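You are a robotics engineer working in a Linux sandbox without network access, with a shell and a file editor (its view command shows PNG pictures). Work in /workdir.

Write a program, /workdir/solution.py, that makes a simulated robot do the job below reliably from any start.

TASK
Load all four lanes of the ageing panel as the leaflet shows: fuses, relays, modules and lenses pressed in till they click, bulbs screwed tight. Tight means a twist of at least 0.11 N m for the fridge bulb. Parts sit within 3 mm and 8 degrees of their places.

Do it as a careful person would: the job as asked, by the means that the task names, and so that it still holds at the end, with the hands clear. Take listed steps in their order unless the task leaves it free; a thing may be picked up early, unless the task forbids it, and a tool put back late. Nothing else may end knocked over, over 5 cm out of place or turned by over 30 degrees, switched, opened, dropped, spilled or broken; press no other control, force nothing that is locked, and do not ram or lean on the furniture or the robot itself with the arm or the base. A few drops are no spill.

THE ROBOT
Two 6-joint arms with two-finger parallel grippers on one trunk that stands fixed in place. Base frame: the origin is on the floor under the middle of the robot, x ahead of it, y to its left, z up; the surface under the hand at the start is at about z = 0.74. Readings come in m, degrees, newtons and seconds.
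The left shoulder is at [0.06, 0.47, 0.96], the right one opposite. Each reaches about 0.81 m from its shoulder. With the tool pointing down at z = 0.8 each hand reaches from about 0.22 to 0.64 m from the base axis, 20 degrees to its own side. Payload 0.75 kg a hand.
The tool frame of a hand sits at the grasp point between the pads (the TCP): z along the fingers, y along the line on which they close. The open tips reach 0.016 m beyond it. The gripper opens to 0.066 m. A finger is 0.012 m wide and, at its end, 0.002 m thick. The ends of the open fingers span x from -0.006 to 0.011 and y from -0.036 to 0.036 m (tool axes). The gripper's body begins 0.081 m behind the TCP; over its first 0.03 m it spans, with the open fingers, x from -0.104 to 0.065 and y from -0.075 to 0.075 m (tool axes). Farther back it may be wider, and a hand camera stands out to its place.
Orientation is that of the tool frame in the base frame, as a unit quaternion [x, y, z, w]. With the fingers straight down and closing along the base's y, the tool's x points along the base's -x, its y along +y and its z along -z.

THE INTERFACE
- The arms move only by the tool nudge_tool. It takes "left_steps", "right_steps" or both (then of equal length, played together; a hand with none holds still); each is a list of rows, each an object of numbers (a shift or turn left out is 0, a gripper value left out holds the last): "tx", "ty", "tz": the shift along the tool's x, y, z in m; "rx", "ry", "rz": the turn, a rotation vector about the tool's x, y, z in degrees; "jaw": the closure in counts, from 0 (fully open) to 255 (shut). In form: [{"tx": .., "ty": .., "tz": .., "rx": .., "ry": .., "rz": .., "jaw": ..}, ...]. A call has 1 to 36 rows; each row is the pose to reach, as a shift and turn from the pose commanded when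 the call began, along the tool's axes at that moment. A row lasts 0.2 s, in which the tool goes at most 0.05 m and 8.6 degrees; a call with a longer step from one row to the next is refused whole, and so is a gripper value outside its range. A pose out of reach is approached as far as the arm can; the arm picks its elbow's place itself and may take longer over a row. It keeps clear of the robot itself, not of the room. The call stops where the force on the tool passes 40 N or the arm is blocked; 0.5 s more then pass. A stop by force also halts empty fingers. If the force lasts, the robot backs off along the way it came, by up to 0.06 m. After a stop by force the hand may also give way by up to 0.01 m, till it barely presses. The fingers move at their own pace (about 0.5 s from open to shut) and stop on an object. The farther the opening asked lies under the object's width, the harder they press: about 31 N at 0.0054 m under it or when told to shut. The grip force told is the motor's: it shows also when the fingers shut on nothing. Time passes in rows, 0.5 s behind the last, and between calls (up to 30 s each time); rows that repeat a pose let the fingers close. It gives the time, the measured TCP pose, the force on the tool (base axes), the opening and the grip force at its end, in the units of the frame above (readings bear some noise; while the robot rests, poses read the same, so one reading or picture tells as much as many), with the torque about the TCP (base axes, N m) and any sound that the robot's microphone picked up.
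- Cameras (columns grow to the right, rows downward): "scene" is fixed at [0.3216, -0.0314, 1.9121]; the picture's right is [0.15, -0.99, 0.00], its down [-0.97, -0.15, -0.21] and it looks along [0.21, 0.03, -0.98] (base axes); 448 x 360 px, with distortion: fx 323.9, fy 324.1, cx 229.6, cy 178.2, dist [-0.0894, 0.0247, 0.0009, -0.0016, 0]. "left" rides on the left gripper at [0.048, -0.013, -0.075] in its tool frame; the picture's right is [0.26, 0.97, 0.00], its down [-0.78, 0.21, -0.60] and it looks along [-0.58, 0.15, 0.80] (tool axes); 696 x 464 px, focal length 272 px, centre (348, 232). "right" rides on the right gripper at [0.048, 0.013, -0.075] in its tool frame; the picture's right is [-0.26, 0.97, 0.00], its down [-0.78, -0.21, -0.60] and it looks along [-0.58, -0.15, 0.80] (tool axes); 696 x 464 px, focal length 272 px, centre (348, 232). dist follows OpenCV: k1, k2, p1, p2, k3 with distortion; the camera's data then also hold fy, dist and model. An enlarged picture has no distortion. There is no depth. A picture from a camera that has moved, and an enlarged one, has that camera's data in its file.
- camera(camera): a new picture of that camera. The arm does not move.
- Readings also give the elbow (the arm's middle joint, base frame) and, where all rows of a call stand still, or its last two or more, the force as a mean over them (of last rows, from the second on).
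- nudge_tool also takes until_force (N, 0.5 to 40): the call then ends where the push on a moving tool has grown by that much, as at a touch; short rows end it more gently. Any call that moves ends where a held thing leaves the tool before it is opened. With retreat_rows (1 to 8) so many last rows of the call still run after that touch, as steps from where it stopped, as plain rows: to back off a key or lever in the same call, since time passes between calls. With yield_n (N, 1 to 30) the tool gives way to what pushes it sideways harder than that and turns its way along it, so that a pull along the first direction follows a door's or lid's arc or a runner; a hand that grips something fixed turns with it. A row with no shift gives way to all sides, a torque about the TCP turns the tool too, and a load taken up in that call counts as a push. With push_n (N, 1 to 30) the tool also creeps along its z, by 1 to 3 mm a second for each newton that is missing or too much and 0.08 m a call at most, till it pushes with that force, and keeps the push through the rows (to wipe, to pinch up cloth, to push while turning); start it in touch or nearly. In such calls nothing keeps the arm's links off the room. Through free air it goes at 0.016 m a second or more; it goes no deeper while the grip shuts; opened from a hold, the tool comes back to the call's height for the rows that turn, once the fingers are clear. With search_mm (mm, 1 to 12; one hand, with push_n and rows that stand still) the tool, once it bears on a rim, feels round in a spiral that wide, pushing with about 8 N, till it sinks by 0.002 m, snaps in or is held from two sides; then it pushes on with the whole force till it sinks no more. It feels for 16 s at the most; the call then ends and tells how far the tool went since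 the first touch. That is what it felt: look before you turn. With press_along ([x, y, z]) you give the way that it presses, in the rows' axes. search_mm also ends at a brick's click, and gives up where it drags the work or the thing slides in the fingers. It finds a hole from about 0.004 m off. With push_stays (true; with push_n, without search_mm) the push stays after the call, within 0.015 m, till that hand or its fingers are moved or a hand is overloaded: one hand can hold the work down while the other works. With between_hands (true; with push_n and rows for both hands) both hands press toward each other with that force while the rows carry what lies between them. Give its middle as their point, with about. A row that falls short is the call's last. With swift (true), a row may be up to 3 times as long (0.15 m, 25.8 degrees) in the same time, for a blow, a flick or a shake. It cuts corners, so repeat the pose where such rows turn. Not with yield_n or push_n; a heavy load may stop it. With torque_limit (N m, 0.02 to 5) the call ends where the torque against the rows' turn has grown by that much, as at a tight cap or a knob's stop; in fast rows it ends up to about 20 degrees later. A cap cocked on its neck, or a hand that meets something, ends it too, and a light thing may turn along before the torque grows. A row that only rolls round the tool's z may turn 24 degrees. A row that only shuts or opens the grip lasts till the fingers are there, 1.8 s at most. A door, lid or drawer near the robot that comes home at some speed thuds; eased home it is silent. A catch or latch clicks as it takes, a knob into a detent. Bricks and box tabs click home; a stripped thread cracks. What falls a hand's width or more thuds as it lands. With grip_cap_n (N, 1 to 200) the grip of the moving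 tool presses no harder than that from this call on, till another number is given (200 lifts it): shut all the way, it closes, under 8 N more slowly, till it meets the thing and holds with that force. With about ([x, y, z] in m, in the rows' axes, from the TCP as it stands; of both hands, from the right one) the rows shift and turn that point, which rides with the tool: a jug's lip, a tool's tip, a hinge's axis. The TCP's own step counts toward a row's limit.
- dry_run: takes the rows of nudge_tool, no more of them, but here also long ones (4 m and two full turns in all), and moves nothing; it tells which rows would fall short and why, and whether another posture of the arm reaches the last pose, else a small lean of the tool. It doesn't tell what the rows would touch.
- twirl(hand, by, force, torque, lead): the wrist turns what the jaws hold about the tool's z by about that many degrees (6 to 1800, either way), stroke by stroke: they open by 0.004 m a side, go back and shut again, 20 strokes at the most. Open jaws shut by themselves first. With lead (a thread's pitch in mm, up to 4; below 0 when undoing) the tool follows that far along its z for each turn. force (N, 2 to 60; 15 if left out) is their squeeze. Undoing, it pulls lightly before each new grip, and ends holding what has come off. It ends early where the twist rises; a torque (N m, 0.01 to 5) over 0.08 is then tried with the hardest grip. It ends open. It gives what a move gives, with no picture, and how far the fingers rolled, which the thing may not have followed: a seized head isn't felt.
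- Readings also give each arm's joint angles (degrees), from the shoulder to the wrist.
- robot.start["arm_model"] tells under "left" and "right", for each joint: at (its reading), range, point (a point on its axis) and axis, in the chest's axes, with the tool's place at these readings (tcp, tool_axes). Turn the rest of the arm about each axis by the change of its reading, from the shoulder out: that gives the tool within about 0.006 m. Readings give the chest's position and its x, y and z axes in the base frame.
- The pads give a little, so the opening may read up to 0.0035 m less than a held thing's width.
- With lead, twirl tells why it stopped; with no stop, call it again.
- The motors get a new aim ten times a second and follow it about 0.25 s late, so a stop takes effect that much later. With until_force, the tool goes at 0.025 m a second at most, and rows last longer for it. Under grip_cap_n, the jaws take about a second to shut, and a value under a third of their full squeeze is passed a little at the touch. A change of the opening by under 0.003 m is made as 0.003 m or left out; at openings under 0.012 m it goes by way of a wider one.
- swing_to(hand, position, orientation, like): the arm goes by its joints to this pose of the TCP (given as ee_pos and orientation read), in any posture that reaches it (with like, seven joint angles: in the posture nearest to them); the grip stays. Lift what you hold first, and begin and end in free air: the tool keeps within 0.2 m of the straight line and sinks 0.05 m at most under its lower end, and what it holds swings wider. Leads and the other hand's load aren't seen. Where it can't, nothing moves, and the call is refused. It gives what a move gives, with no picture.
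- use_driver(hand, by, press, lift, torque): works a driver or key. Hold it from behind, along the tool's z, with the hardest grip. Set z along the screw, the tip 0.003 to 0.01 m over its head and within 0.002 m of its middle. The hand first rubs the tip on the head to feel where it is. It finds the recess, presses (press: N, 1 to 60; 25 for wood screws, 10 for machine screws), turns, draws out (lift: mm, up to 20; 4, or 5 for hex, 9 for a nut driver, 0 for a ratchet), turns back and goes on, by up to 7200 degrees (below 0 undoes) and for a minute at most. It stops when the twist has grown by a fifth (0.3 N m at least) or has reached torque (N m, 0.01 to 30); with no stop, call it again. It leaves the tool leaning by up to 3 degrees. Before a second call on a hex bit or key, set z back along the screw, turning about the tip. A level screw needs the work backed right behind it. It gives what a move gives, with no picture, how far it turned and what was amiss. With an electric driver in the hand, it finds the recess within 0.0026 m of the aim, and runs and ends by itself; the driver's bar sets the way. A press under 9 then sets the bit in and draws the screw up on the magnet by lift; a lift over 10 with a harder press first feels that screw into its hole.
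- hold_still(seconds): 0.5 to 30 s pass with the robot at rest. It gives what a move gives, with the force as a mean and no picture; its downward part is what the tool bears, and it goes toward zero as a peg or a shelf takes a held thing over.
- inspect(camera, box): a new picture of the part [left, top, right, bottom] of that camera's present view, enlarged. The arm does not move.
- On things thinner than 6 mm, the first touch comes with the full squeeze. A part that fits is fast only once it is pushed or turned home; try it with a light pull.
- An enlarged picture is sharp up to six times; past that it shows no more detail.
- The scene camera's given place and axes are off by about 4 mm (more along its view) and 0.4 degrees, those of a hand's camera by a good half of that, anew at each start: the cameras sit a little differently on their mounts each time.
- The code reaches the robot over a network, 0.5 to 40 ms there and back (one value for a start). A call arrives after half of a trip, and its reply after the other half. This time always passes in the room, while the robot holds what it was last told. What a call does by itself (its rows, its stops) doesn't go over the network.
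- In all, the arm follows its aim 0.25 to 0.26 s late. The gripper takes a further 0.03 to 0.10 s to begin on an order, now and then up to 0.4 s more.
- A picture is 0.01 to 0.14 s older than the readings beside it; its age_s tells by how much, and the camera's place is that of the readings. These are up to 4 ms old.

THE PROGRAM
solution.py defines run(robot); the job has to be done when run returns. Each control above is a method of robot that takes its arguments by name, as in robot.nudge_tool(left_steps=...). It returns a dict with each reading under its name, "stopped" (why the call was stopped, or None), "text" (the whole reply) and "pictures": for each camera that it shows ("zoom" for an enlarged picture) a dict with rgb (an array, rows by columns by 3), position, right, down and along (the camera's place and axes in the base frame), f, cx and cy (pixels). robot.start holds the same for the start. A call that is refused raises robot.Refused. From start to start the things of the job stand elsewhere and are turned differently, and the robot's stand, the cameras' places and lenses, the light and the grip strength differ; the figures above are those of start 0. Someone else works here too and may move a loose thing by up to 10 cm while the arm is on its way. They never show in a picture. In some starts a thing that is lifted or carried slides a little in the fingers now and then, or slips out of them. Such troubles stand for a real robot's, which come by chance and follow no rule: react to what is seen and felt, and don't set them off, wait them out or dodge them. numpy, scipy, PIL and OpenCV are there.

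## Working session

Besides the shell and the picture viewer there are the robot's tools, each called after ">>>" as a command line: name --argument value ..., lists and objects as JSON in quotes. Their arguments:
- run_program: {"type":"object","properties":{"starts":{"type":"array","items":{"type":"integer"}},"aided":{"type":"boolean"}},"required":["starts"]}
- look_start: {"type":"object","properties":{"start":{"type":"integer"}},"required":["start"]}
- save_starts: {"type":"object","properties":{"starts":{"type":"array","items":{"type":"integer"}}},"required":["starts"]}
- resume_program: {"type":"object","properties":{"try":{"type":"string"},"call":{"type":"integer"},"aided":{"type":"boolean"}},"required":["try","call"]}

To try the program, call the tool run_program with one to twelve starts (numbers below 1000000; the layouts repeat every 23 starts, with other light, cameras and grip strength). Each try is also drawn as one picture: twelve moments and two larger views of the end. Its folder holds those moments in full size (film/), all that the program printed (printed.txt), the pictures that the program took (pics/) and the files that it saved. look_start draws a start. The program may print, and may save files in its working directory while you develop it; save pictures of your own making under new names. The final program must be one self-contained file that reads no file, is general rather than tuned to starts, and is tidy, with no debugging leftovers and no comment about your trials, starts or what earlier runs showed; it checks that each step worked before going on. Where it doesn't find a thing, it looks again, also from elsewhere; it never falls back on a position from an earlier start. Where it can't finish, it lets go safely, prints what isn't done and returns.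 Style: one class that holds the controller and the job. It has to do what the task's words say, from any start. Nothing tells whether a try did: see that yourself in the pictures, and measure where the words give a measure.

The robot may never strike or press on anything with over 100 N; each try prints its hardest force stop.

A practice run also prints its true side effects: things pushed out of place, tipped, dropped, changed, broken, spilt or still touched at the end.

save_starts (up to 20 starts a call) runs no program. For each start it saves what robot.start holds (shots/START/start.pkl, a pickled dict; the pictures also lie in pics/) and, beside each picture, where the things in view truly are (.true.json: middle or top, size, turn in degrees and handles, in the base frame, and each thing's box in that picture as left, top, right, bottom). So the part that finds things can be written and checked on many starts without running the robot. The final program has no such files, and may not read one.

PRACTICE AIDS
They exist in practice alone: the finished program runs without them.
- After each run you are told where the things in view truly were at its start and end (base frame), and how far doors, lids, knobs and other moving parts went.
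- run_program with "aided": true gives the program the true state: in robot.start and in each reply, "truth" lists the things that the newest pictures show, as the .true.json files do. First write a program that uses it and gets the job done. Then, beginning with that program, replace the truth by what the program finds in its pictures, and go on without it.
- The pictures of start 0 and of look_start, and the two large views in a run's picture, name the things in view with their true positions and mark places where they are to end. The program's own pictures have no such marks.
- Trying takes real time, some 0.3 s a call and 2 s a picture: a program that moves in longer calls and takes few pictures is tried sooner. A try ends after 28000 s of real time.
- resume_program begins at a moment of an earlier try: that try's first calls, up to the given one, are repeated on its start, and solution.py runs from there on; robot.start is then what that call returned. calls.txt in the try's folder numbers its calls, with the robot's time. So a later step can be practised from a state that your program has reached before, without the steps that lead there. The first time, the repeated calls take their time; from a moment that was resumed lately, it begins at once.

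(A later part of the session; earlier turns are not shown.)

```bash
cd /workdir && cat src/c_parts.py
```

```text
# ---------------------------------------------------------------- the parts, about their middles and turned as when seated

def bevelled(x, y, low, high, bevel):
    inner = (low + bevel, high - bevel)
    return np.vstack([box(x, y - bevel, inner), box(x - bevel, y, inner), box(x - bevel, y - bevel, (low, high))])


def fuse_model():
    def barrel(rings):
        return lathe(rings)[:, [0, 2, 1]]
    cap = barrel([(6.9, 15.18), (6.9, 24.5), (5.9, 25.5)])
    return model([solid(barrel([(6.79, -15.18), (6.79, 15.18)]), (252, 246, 240), (190, 180, 150)),
                  solid(barrel([(6.85, -3.14), (6.85, 3.14)]), (215, 90, 82), (165, 65, 42)),
                  *(solid(cap * [1, end, 1], (182, 182, 180), (124, 134, 115)) for end in (1, -1))])


def relay_model(top, side):
    return model([solid(bevelled(11, 14, -18, -10.8, 0.8), (215, 205, 185), (165, 155, 132)),
                  solid(bevelled(11.02, 14.02, -12.9, 18, 1.4), top, side)], creases=False)


def module_model():
    return model([solid(bevelled(22, 13.03, -6.5, 6.5, 1), (238, 237, 234), (195, 197, 191)),
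                  solid(box(18.9, 10, (5.5, 6.65)), (62, 126, 80), (62, 126, 80)),
                  *(solid(box(3.3, 3.3, (6.5, 8.3)) + [x, 0, 0], (238, 221, 88), (170, 170, 65))
                    for x in (-11.9, 0, 11.9))])


def lens_model(top, side):
    return model([solid(box(27.18, 18.22, (-11.3, 11.3)), top, side)])


def bulb_model(top, glass, collar, glossy=False):
    dome = [(12.6 * np.cos(a), 18.6 + 12.9 * np.sin(a)) for a in np.array([0, 20, 40, 60, 78]) * DEG]
    return model([solid(lathe([(12.6, 3.6), *dome]), top, glass),
                  solid(lathe([(11.3, -6.8), (12.6, -5.2), (12.6, 3.6)]), collar, collar),
                  solid(lathe([(6.6, -13.3), (10.2, -6.8)]), collar, collar),
                  solid(lathe([(4, -31), (6.6, -27.5), (6.6, -13.3)]), (140, 140, 140), (127, 128, 131))], glossy=glossy)


FUSE_RACK = model([solid(box(30, 19, (-13.3, -7)), (250, 212, 50), (200, 165, 30))])
BULB_RACK = model([solid(box(19, 32, (-36, -31)), (165, 165, 175), (120, 124, 128)),
                   solid(lathe([(12.1, -31), (12.1, -17.3)]), (160, 160, 168), (118, 124, 126)),
                   solid(lathe([(8, -18), (8, -17.25)]), (60, 60, 60), (60, 60, 60))])


def rest(R, height, rack=None):
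    """A way in which a part may lie, with the height of its middle over the table."""
    return Record(R=R, height=height * MM, rack=rack)


def box_rests(x, y, z):
    return [rest(np.eye(3), z), rest(ry(np.pi / 2), x), rest(rx(np.pi / 2), y), rest(rx(np.pi), z)]


def grasp(point, yaw, lean, past=0.0):
    """The tool's pose with its fingertips at a point, or so far past it."""
    T = tool((0, 0, 0), yaw, lean)
    return shifted(T, point - T[:3, :3] @ (TIP - past * UP))


def part_kind(name, shape, half, rests, marks, grip, yaws, turns, seat, rim, perch, past=0.0):
    """half: half its size. marks: colours that give it away, and the width of that patch. grip: the fingertips'
    height over its middle. yaws: from where it is taken. turns: at how many turns it looks the same. seat: x and z
    of its middle on the panel. rim, perch: how far over that it lies when it misses and before it clicks."""
    half = np.array(half) * MM
    grasps = np.array([grasp(grip * MM * UP, yaw, lean, past) for yaw in yaws for lean in range(-180, 180, 5)])
    return Record(name=name, shape=shape, gripped=shape, usual=0.45, half=half, rests=rests, marks=tone(np.array(marks[:-1], float)),
                  patch=marks[-1] * MM, grasps=grasps, widths=2 * np.abs(grasps[:, :3, 1]) @ half,
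                  turns=[pose(rz(2 * np.pi * k / turns)) for k in range(turns)],
                  seat=np.array([seat[0], 0, seat[1]]) * MM, rim=rim * MM, perch=perch * MM)


def relay_kind(name, top, side):
    return part_kind(name, relay_model(top, side), (11, 14, 18), box_rests(11, 14, 18), (top, side, 18),
                     3, (0, 90, 180, 270), 1, (RELAY_X, 18), 8.9, 3)


def lens_kind(name, top, side):
    return part_kind(name, lens_model(top, side), (27.2, 18.2, 11.3), box_rests(27.2, 18.2, 11.3), (top, side, 32),
                     2, (0, 90, 180, 270), 1, (MODULE_X, 11.3), 5.2, 3)


FUSE = part_kind("fuse", fuse_model(), (6.8, 25.5, 6.8), [rest(np.eye(3), 13.3, FUSE_RACK), rest(np.eye(3), 6.9)],
                 ((215, 90, 82), (165, 65, 42), 6), -1, (90,), 2, (FUSE_X, 10.7), 5.8, 5.8)
BLUE_RELAY = relay_kind("blue relay", (82, 126, 217), (49, 83, 138))
BLACK_RELAY = relay_kind("black relay", (69, 70, 70), (44, 51, 47))
MODULE = part_kind("module", module_model(), (22, 13, 6.5), box_rests(22, 13, 6.5),
                   ((62, 126, 80), (150, 180, 85), (225, 220, 95), 14), 2.5, (0, 90, 180, 270), 1,
                   (MODULE_X, 6.5), 5.2, 2.5)
CLEAR_LENS = lens_kind("clear lens", (200, 203, 202), (160, 172, 164))
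ORANGE_LENS = lens_kind("orange lens", (243, 165, 63), (176, 109, 39))
BULB_WAIST, BULB_PAST = 0.011, 0.007
BULB = part_kind("bulb", bulb_model((245, 242, 226), (219, 213, 185), (210, 211, 204)), (12.7, 12.7, 31),
                 [rest(np.eye(3), 36, BULB_RACK), rest(ry(np.pi / 2), 12.7)], ((245, 242, 226), (219, 213, 185), 20),
                 BULB_WAIST / MM, (0,), 24, (LAMP_X, 34.7), 17.4, 8.3, BULB_PAST)
BULB.gripped = bulb_model((130, 126, 100), (130, 126, 100), (170, 170, 170), glossy=True)
BULB.usual = 0.7
KINDS = (FUSE, BLUE_RELAY, BLACK_RELAY, MODULE, CLEAR_LENS, ORANGE_LENS, BULB)
LEAFLET = ([FUSE] * 4, [BLUE_RELAY, BLACK_RELAY, BLACK_RELAY, BLUE_RELAY], [MODULE] * 4,
           [CLEAR_LENS, ORANGE_LENS] * 2, [BULB] * 4)


# ---------------------------------------------------------------- finding parts

TABLE_LOW, TABLE_HIGH = np.array([0.22, -0.72]), np.array([0.82, 0.5])


def on_level(view, uv, z):
    """Where the rays of these pixels meet a level plane."""
    rays = rays_of(view, uv) @ view.T[:3, :3].T
    return view.T[:3, 3] + rays * (z - view.T[2, 3]) / np.minimum(rays[:, 2:], -1e-3)


def over_table(points):
    return ((points[..., :2] > TABLE_LOW) & (points[..., :2] < TABLE_HIGH)).all(-1)


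def grid(xs, ys):
    return np.stack(np.meshgrid(xs, ys), -1).reshape(-1, 2)


def balance(view):
    """The picture's tones, shifted so that the table has its usual colour."""
    tones = tone(cv2.GaussianBlur(view.rgb, (0, 0), 0.8))
    uv = grid(*(np.arange(0, n, 6) for n in view.size))
    seen = tones[uv[:, 1], uv[:, 0]][over_table(on_level(view, uv, TABLE_Z))] - tone(TABLE_COLOUR)
    shift = np.zeros(3, np.float32)
    for width in (0.22, 0.12, 0.06):
        near = seen[np.linalg.norm((seen - shift) * [0.35, 1, 1], axis=1) < width]
        if len(near) > 50:
            shift = np.median(near, axis=0)
    return tones - shift


def unlike(a, b):
    """How unlike two tones are, from 0 to 1; shade counts for little."""
    d = ((a - b) * [0.55, 1, 1]) ** 2
    allowed = 0.055 + 0.2 * np.linalg.norm((b - tone(np.full(3, 170.0))) * [0.55, 1, 1], axis=-1)
    return d.sum(-1) / (d.sum(-1) + allowed ** 2)


def patches(view, kind):
    """Pixels in the middle of patches that have a kind's colours, the best first."""
    like = 1 - np.min([unlike(view.tones, mark) for mark in kind.marks], axis=0)
    width = kind.patch * view.f / (view.T[2, 3] - TABLE_Z) * abs(view.T[2, 2]) ** 0.5
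    like = cv2.GaussianBlur(like.astype(np.float32), (0, 0), width / 3)
    side = 2 * int(width) + 1
    v, u = np.nonzero((like == cv2.dilate(like, np.ones((side, side)))) & (like > 0.3))
    return np.c_[u, v][np.argsort(-like[v, u])].astype(float)


def likeness(view, shape, T, others):
    """How much better the picture is explained with a thing at this pose than without it, up to 1."""
    uv = project(view, apply(T, np.vstack(shape.ends)))
    border = 0.15 * np.ptp(uv, axis=0).min()
    low, high = np.maximum(uv.min(0) - border, 0), np.minimum(uv.max(0) + border, view.size - 1)
    if (high - low < 4).any():
        return -1.0
    uv = grid(*np.linspace(low, high, 26).T)
    depth, colour = cast(view, uv, [(shape, T)])
    behind, ground = cast(view, uv, others)
    shown, beside = depth < behind, np.isinf(depth) & np.isinf(behind)
    if shown.sum() < 0.4 * np.isfinite(depth).sum() + 10:
        return -1.0
    seen = lookup(view.tones, uv)
    gain = np.minimum(unlike(seen[shown], tone(ground[shown])), 0.8) - unlike(seen[shown], tone(colour[shown]))
    spill = unlike(seen[beside], np.median(seen[shown], axis=0)) < np.minimum(unlike(seen[beside], tone(TABLE_COLOUR)), 0.5)
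    return float(gain.mean() / 0.8 - 0.8 * spill.sum() / (len(spill) + 20))


def in_camera(view, things):
    """Things given in the base frame, and the fingers, as a view's camera has them."""
    return [(shape, inv(view.T) @ T) for shape, T in things] + view.fingers


def lay_part(view, kind, T, spread, things, rack=None, gripped=False, wide=True):
    """Fits a part near a pose; the spread is given in the base frame."""
    into_camera, others = inv(view.T), in_camera(view, things)
    under = [] if rack is None else [(rack, into_camera @ T)]
    shape = kind.gripped if gripped else kind.shape
    found = fit(view, shape, into_camera @ T, adjoint(into_camera) @ spread, others + under, wide)
    found.like = likeness(view, kind.shape, found.T, others)
    found.score = found.share + found.like
    if rack is not None:
        found.score += 0.3 * min(likeness(view, rack, found.T, [(kind.shape, found.T), *others]), 0.2)
    found.T, found.rack, found.kind = view.T @ found.T, rack, kind
    return found


def is_round(kind, T):
    """Whether turning about the vertical makes no difference to a part."""
    return kind is BULB and T[2, 2] > 0.9


def examine(view, kind, uv, rests, things):
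    """The best fit of a part of this kind to a patch of the picture."""
    into_camera, fits = inv(view.T), []
    for way in rests:
        p = on_level(view, uv[None], TABLE_Z + way.height + 0.4 * min(way.height, kind.half.max()) * (kind is not FUSE))[0]
        p[2] = TABLE_Z + way.height
        yaws = [0] if is_round(kind, way.R) else np.arange(-90, 90 if way.R[2, 2] ** 2 > 0.5 else 270, 22.5)
        guesses = [pose(rz(yaw * DEG) @ way.R, p) for yaw in yaws]
        likes = np.array([likeness(view, kind.shape, into_camera @ T, view.fingers) for T in guesses])
        spread = spread_at(pose(p=p), (4, 4, 0), (0, 0, 12 * (len(yaws) > 1)))
        fits += [lay_part(view, kind, guesses[k], spread, things, way.rack) for k in np.argsort(-likes)[:2]
                 if likes[k] > (-0.45 if kind is MODULE else -0.1)]
    return max(fits, key=lambda found: found.score, default=None)


# ---------------------------------------------------------------- room for the hand

MAP_LOW, MAP_SIZE = np.array([0.0, -0.85]), (1000, 1500)
ROBOT_PLATE = (model([solid(box((0, 220), 700, (0, 40)), (60, 60, 60))]), pose(p=TABLE_Z * UP))
HAND_BODY = [box((20, 67), 30, (-115, -78)), box(35, 76, (-115, -81)), box((-105, 0), 35, (-150, -105))]


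def relief(things):
    """A map of heights in steps of a millimetre, each thing a little widened."""
    heights = np.full(MAP_SIZE[::-1], TABLE_Z, np.float32)
    bodies = [apply(T, body.V) for shape, T in [ROBOT_PLATE, *things] for body in shape.solids]
    for V in sorted(bodies, key=lambda V: V[:, 2].max()):
        corners = cv2.convexHull(np.round((V[:, :2] - MAP_LOW) / MM).astype(np.int32))
        cv2.fillConvexPoly(heights, corners, float(V[:, 2].max()))
    return cv2.dilate(heights, np.ones((3, 3)))


def height_at(heights, points):
    cell = np.clip((points[..., :2] - MAP_LOW) / MM + 0.5, 0, np.array(MAP_SIZE) - 1).astype(int)
    return heights[cell[..., 1], cell[..., 0]]


def skin(corners, spacing):
    """Points spread over the surface of a convex body."""
    points = []
    for A, B, C in corners[ConvexHull(corners).simplices]:
        n = int(max(np.linalg.norm([A - B, B - C, C - A], axis=1)) / spacing) + 1
        points += [A + (i * (B - A) + j * (C - A)) / n for i in range(n + 1) for j in range(n + 1 - i)]
    points = np.array(points)
    spaced = points[np.unique(np.round(points / spacing), axis=0, return_index=True)[1]]
    return np.vstack([corners, spaced])


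FINGER_SKIN = np.vstack([skin(FINGER[0], 5), skin(FINGER[1], 12)]) * MM
BODY_SKIN = np.vstack([skin(corners, 14) for corners in HAND_BODY]) * MM


def hand_points(*openings):
    """Points on the hand, in the tool's frame, with the fingers at these openings."""
    return np.vstack([BODY_SKIN, *((FINGER_SKIN + [0, opening / 2, 0]) * [1, side, 1]
                                   for opening in openings for side in (1, -1))])


def clearance(heights, points, T):
    """How far these points of the hand are over the things below; those far from the tips need more room."""
    placed = apply(T, points)
    return (placed[:, 2] - height_at(heights, placed) + 0.04 * np.minimum(points[:, 2], 0)).min()


def awkwardness(q):
    """How ill a posture suits fine work: near the arm's full length, a straight wrist or a joint's end."""
    if q is None or (q < JOINT_LOW + 4 * DEG).any() or (q > JOINT_HIGH - 4 * DEG).any():
        return np.inf
    lift, bend, wrist = q[1] / DEG, (q[2] - CRANK) / DEG, q[4] / DEG
    if bend < 20 or wrist < 9:
        return np.inf
    excess = [(55 - bend) / 14, (bend - 130) / 12, (25 - wrist) / 9, (lift - 60) / 10,
              *(np.abs(q[[3, 5]]) / DEG - 100) / 35]
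    return float((np.maximum(excess, 0) ** 2).sum())
```

```bash
cd /workdir && cat src/d_core.py
```

```text
# The unknowns of the calibration: the panel's pose, the scene camera's error and each arm's errors.
PANEL, SCENE = slice(0, 6), slice(6, 12)
ARM = {hand: Record(joints=slice(k, k + 6), shift=slice(k + 6, k + 9), mount=slice(k + 9, k + 15))
       for hand, k in (("left", 12), ("right", 27))}
ARM_SPREAD = np.r_[np.array([1.2, 0.6, 0.6, 3, 1.2, 3]) * DEG, [MM] * 3, mm_deg(2, 0.2)]
SPREAD = np.r_[mm_deg((15, 15, 0.3), (0.02, 0.02, 1.0)), mm_deg((4, 4, 8), 0.4), ARM_SPREAD, ARM_SPREAD]
PANEL_GUESS = pose(p=(0.535, -0.1, TABLE_Z + 0.0245))
PARK = {"left": tool((0.3, 0.42, 0.93), -10), "right": tool((0.3, -0.42, 0.93), 10)}
ASIDE = {"left": tool((0.27, 0.5, 1.0)), "right": tool((0.08, -0.69, 1.0), -85)}
LOOKOUTS = {"left": [tool((0.42, 0.25, 0.92), -20, 0), tool((0.56, 0.25, 0.93), -20, 25), tool((0.42, 0.1, 0.92), -50, 5)],
            "right": [tool((0.42, -0.4, 0.92), 0, 0), tool((0.58, -0.42, 0.92), 0, 15), tool((0.42, -0.15, 0.92), 30, 0)]}
STATIONS = [(0.35, 0.0), (0.35, -0.06), (0.35, 0.06), (0.31, -0.03), (0.35, -0.12), (0.31, 0.1), (0.35, 0.14),
            (0.35, -0.2), (0.35, 0.22)]
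DITHER = np.array([(0, 0), (-0.7, 0), (0.7, 0), (0, 0.7), (0, -0.7), (-1.3, 0), (1.3, 0), (0, 1.3), (0, -1.3)]) * MM
GAP = 0.011
IN_GRIP = (20,)
REGRASP = 6.0
BULB_GRIP, BULB_OPENING, BULB_PITCH, BULB_TWIST = 20, 0.04, 0.0028, 0.15


class PanelLoader:
    """Drives both arms and does the job."""

    def __init__(self, robot):
        self.robot = robot
        self.reading = robot.start
        self.aim = {hand: self.read_pose(hand) for hand in SIDE}
        self.errors = np.zeros(len(SPREAD))
        self.covariance = np.diag(SPREAD ** 2)
        self.sightings = []
        self.panel_shape = panel_model()
        self.drift = {hand: np.zeros(6) for hand in SIDE}
        self.parked = set()
        self.parts, self.racks, self.mirages = [], [], []
        self.held = None
        self.clicks = 0

    # ------------------------------------------------------------ where things truly are

    def read_pose(self, hand):
        return pose(Rotation.from_quat(self.reading[hand + "_orientation"]).as_matrix(), self.reading[hand + "_ee_pos"])

    def read_joints(self, hand):
        q = ik(hand, self.read_pose(hand))
        return np.delete(self.reading[hand + "_joint angles"], 2) * DEG if q is None else q

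    def opening(self, hand):
        return self.reading[hand + "_grip_width"]

    def hand_pose(self, hand, q=None):
        """The tool's true pose at these joint readings, or at the present ones."""
        q = self.read_joints(hand) if q is None else q
        return shifted(fk(hand, q + self.errors[ARM[hand].joints]), self.errors[ARM[hand].shift])

    def joints_for(self, hand, T):
        """The joint readings at which the tool truly has this pose."""
        q = ik(hand, shifted(T, -self.errors[ARM[hand].shift]))
        return None if q is None else q - self.errors[ARM[hand].joints]

    def mount(self, hand):
        return MOUNT[hand] @ exp6(self.errors[ARM[hand].mount])

    def panel_pose(self):
        return PANEL_GUESS @ exp6(self.errors[PANEL])

    def camera_pose(self, view):
        """The true pose of a view's camera, and how it depends on the calibration."""
        J = np.zeros((6, len(SPREAD)))
        if view.camera == "scene":
            J[:, SCENE] = np.eye(6)
            return view.given @ exp6(self.errors[SCENE]), J
        arm = ARM[view.camera]
        T = self.hand_pose(view.camera, view.q) @ self.mount(view.camera)
        into_camera = np.kron(np.eye(2), T[:3, :3].T)
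        J[:, arm.joints] = into_camera @ jacobian(view.camera, view.q + self.errors[arm.joints], T[:3, 3])
        J[:, arm.shift] = into_camera[:, :3]
        J[:, arm.mount] = np.eye(6)
        return T, J

    def expected(self, view, thing):
        """Where the panel or the fingers should lie in a view's frame, and how that depends on the calibration."""
        if thing == "fingers":
            J = np.zeros((6, len(SPREAD)))
            J[:, ARM[view.camera].mount] = -np.eye(6)
            return inv(self.mount(view.camera)), J
        camera, J = self.camera_pose(view)
        T, J = inv(camera) @ self.panel_pose(), -J
        J[:, PANEL] = adjoint(T)
        return T, J

    def doubt(self, J):
        """The spread of a pose in a camera's frame that depends on the calibration in this way."""
        return np.linalg.cholesky(J @ self.covariance @ J.T + np.diag(mm_deg(0.3, 0.12) ** 2))

    def recalibrate(self):
        """Refits the calibration to all sightings of the panel and the fingers."""
        for _ in range(2):
            H, g = np.diag(SPREAD ** -2.0), -self.errors / SPREAD ** 2
            for s in self.sightings:
                T, J = self.expected(s.view, s.thing)
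                miss = log6(s.T @ inv(T))
                weight = s.info / (1 + miss @ s.info @ miss / 25)
                H += J.T @ weight @ J
                g += J.T @ weight @ miss
            self.covariance = np.linalg.inv(H)
            self.errors = self.errors + self.covariance @ g

    def sight(self, view, thing, others=()):
        """Finds the panel or the fingers in a view and lets that improve the calibration."""
        guess, J = self.expected(view, thing)
        shape = view.fingers[0][0] if thing == "fingers" else self.panel_shape
        found = fit(view, shape, guess, self.doubt(J), others)
        if found.share < 0.4 or found.count < 60:
            return None
        info = np.linalg.solve(np.eye(6) + found.info * mm_deg(0.15, 0.06) ** 2, found.info)
        place = Record(camera=view.camera, given=view.given, q=view.q)
        self.sightings.append(Record(view=place, thing=thing, T=found.T, info=info))
        del self.sightings[22:-60]
        self.recalibrate()
        view.T = self.camera_pose(view)[0]
        return found

    def look(self, camera, window=None):
        """A new picture, or an enlarged part of one, with the camera's true pose."""
        if window is None:
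            picture = self.robot.camera(camera=camera)["pictures"][camera]
        else:
            picture = self.robot.inspect(camera=camera, box=window)["pictures"]["zoom"]
        rgb = np.asarray(picture["rgb"], np.float32)
        axes = Rotation.from_matrix(np.transpose([picture[k] for k in ("right", "down", "along")])).as_matrix()
        view = Record(camera=camera, rgb=rgb, size=np.array(rgb.shape[1::-1]), f=picture["f"],
                      centre=np.array([picture["cx"], picture["cy"]]) - 0.5, given=pose(axes, picture["position"]),
                      q=None, fingers=[])
        if camera in SIDE:
            view.q = self.read_joints(camera)
            view.fingers = [(finger_model(self.opening(camera)), inv(self.mount(camera)))]
        view.T = self.camera_pose(view)[0]
        view.tones = balance(view)
        return view

    def look_down_at(self, point, half):
        """An enlarged picture from the scene camera that shows so much to each side of a point."""
        picture = self.robot.start["pictures"]["scene"]
        p = np.array([picture[k] for k in ("right", "down", "along")]) @ (np.asarray(point) - picture["position"])
        size = np.array(picture["rgb"].shape[1::-1])
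        reach = np.minimum(half / p[2] * picture["f"] * size / size.min(), size / 2)
        middle = np.clip(p[:2] / p[2] * picture["f"] + [picture["cx"], picture["cy"]], reach, size - reach)
        return self.look("scene", [int(v) for v in np.r_[middle - reach, middle + reach]])

    # ------------------------------------------------------------ moving

    def swing(self, hand, T):
        """Goes by the joints to a pose in free air; this also makes the commanded pose known."""
        q = self.joints_for(hand, T)
        q = q - sag(hand, q)
        aim = fk(hand, q)
        self.reading = self.robot.swing_to(hand=hand, position=aim[:3, 3].tolist(),
                                           orientation=Rotation.from_matrix(aim[:3, :3]).as_quat().tolist(),
                                           like=(np.insert(q, 2, 0) / DEG).tolist())
        self.aim[hand] = aim

    def send(self, hand, aims, opening=None, **options):
        """Plays commanded poses in one call."""
        rows = []
        for aim in aims:
            step = log6(inv(self.aim[hand]) @ aim) / [1, 1, 1, DEG, DEG, DEG]
            rows.append(dict(zip(("tx", "ty", "tz", "rx", "ry", "rz"), step.tolist())))
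            if opening is not None:
                rows[-1]["jaw"] = float(np.clip(255 * (1 - opening / JAW_SPAN), 0, 255))
        self.reading = self.robot.nudge_tool(**{hand + "_steps": rows}, **options)
        self.aim[hand] = self.read_pose(hand) if self.reading["stopped"] else aims[-1]
        self.clicks += "snap" in self.reading["text"] or "click" in self.reading["text"]
        return self.reading

    def drive(self, hand, aims, opening=None, **options):
        """Plays joint aims, given as the readings in the middle of the joints' friction."""
        poses = [self.aim[hand]]
        for q in aims:
            poses += between(poses[-1], fk(hand, q - sag(hand, q) - self.drift[hand]), 0.048, 8.4 * DEG)
        for k in range(1, len(poses), 36):
            if self.send(hand, poses[k:k + 36], opening, **options)["stopped"]:
                break
        return self.reading

    def lead(self, hand):
        """How far each joint's aim lies ahead of it."""
        q, aim = self.read_joints(hand), ik(hand, self.aim[hand])
        return np.zeros(6) if aim is None else aim + sag(hand, q) + self.drift[hand] - q

    def follow(self, hand, poses, opening=None, **options):
        """Runs through those of the true poses that are in reach, each joint's aim led ahead by its friction."""
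        self.drift[hand] *= 0.5
        last, heading, aims = self.read_joints(hand), np.clip(self.lead(hand) / FRICTION, -1, 1), []
        for q in (self.joints_for(hand, T) for T in poses):
            if q is not None:
                heading = np.clip(heading + (q - last) / (0.15 * DEG), -1, 1)
                aims.append(q + FRICTION * heading)
                last = q
        return self.drive(hand, aims, opening, **options)

    def move(self, hand, *stops, step=0.02, opening=None, **options):
        """Takes the tool in straight lines through true poses."""
        poses = [self.hand_pose(hand)]
        for stop in stops:
            poses += between(poses[-1], stop, step, 6 * DEG)
        return self.follow(hand, poses[1:] + poses[-1:], opening, **options)

    def leads_for(self, hand, change):
        """Leads that take up the friction of the joints that are to turn; the others rest within theirs."""
        resting = np.clip(self.lead(hand), -0.7 * FRICTION, 0.7 * FRICTION) * [0, 1, 0, 0, 0, 0]
        return np.where(np.abs(change) > 0.03 * DEG, np.sign(change) * FRICTION, resting)

    def turn_joints(self, hand, change):
        """Turns joints by a little, and learns from the outcome how far their aims have drifted."""
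        start = self.read_joints(hand)
        self.drive(hand, [start + change + self.leads_for(hand, change)] * 2)
        turned, lead = self.read_joints(hand) - start, self.lead(hand)
        due = np.where(np.abs(turned) > 0.35 * FRICTION, np.sign(turned) * FRICTION, np.clip(lead, -FRICTION, FRICTION))
        self.drift[hand] += np.clip(due - lead, -0.4 * DEG, 0.4 * DEG)

    def joint_change(self, hand, point, miss, limits):
        """A change of the joints that makes up for a miss of a point on the tool, by as few heavy ones as will do."""
        J = self.point_jacobian(hand, point) / limits[:, None]
        for joints in ([0, 3, 4, 5], [0, 1, 3, 4, 5], range(6)):
            change, part = np.zeros(6), J[:, joints]
            change[joints] = np.linalg.solve(part.T @ part + np.eye(len(joints)) / (1.5 * DEG) ** 2,
                                             part.T @ (miss / limits))
            if np.abs(J @ change - miss / limits).max() < 0.7:
                break
        return change

    def align(self, hand, T, point, within, height, tries=8):
        """Brings a point that rides with the tool to its place; returns what is left of the miss."""
        limits = np.r_[within, within, height, 1.3 * DEG, 1.3 * DEG, within / 0.04]
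        for attempt in range(tries + 1):
            miss = self.miss_of(hand, T, point)
            self.note("al", miss)
            if attempt == tries or (np.abs(miss) < limits * (1 + 0.1 * attempt)).all():
                return miss
            self.turn_joints(hand, 0.8 * self.joint_change(hand, point, miss, limits))

    def miss_of(self, hand, T, point):
        now = self.hand_pose(hand)
        return np.r_[apply(T, point) - apply(now, point), rotvec(T[:3, :3] @ now[:3, :3].T)]

    def point_jacobian(self, hand, point):
        q = self.read_joints(hand)
        return jacobian(hand, q, apply(fk(hand, q), point))

    def poise(self, hand, T, point, within, tries=6):
        """Turns the lighter joints till sinking the shoulder alone would bring a point on the tool to its place."""
        limits = np.r_[within, within, 0.3 * MM, 1.3 * DEG, 1.3 * DEG, within / 0.04]
        for attempt in range(tries + 1):
            miss, sinking = self.miss_of(hand, T, point), self.point_jacobian(hand, point)[:, 1]
            height, left = -miss[2], miss - sinking * miss[2] / sinking[2]
            self.note("al", left + np.eye(6)[2] * height)
            if attempt == tries or height > 0.6 * MM and (np.abs(left) < limits * (1 + 0.15 * attempt)).all():
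                return height
            change = 0.8 * self.joint_change(hand, point, left, limits)
            below = height - change[1] * sinking[2]
            change[1] = (4 * MM - below) / sinking[2] if below < 1.5 * MM else 0
            self.turn_joints(hand, change)

    def lower(self, hand, point, depth, force):
        """Sinks a point on the tool by the shoulder alone, and leaves it bearing down lightly."""
        q, lever = self.read_joints(hand), -self.point_jacobian(hand, point)[2, 1]
        first = np.clip(self.lead(hand)[1], 0, FRICTION[1])
        last = FRICTION[1] + depth / lever + lever * force / STIFFNESS[1]
        self.drift[hand] *= 0.3
        return self.drive(hand, [q + np.eye(6)[1] * (first + t * (last - first)) for t in (0.25, 0.5, 0.75, 1, 1)])

    def lift(self, hand, point, height):
        """Raises a point on the tool by the shoulder alone."""
        q, lever = self.read_joints(hand), -self.point_jacobian(hand, point)[2, 1]
        self.drift[hand] *= 0.3
        return self.drive(hand, [q - np.eye(6)[1] * (FRICTION[1] + t * height / lever) for t in (0, 0.5, 1, 1)])

    def relax(self, hand):
        """Aims at the pose that the tool has, so that it presses on nothing."""
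        self.drift[hand] *= 0.5
        self.drive(hand, [self.read_joints(hand)] * 2)

    def set_jaws(self, hand, opening, **options):
        return self.send(hand, [self.aim[hand]], opening, **options)

    def rise(self, hand, height):
        return self.move(hand, shifted(self.hand_pose(hand), height * UP), step=0.008)

    def travel(self, hand, T, opening=None):
        """Goes by the joints to a pose, hopping over the things on the way."""
        self.parked.discard(hand)
        start, end = self.read_joints(hand), self.joints_for(hand, T)
        points = hand_points(self.opening(hand), opening or self.opening(hand))
        if self.held:
            points = np.vstack([points, apply(self.held.T, np.vstack(self.held.kind.shape.ends))])
        heights = cv2.dilate(relief(self.things()), np.ones((15, 15)))
        reach = np.array([0.6, 0.6, 0.45, 0.12, 0.2, 0.12])
        n = int(np.linalg.norm((end - start) * reach) / (0.025 if self.held else 0.035)) + 2
        poses = [self.hand_pose(hand, q) for q in np.linspace(start, end, n)]
        need = np.array([max(0.0, 0.015 - clearance(heights, points, at)) for at in poses])
        apart = np.abs(np.arange(n) - np.arange(n)[:, None])
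        lifts = (need - 0.012 * np.maximum(apart - 1, 0)).max(1)
        way = [shifted(at, lift * UP) for at, lift in zip(poses, lifts)]
        way = between(poses[0], way[0], 0.012, 1) + way + way[-1:] + between(way[-1], T, 0.01, 1)
        return self.follow(hand, way, opening)

    def park(self, hand):
        if hand not in self.parked:
            self.travel(hand, PARK[hand])
            self.parked.add(hand)

    def park_other(self, hand):
        self.park("left" if hand == "right" else "right")

    def calibrate(self, hand):
        """Looks at the panel from several sides."""
        stands = {"right": [(-110, -90, 150, 0, 15), (-60, -150, 110, 70, 25), (-30, 20, 90, 10, 45),
                            (-110, 70, 75, 0, 25), (-20, 0, 80, 90, 35), (-60, -130, 80, -25, 20)],
                  "left": [(-100, 150, 150, -20, 25), (-20, 180, 110, -90, 30), (-30, 130, 100, -10, 48),
                           (20, 150, 90, -50, 45)]}[hand]
        for x, y, z, yaw, lean in stands:
            self.swing(hand, self.panel_pose() @ tool(np.array([x, y, z]) * MM, yaw, lean))
            view = self.look(hand)
            self.sight(view, "panel", view.fingers)
            self.sight(view, "fingers", [(self.panel_shape, inv(view.T) @ self.panel_pose())])
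```

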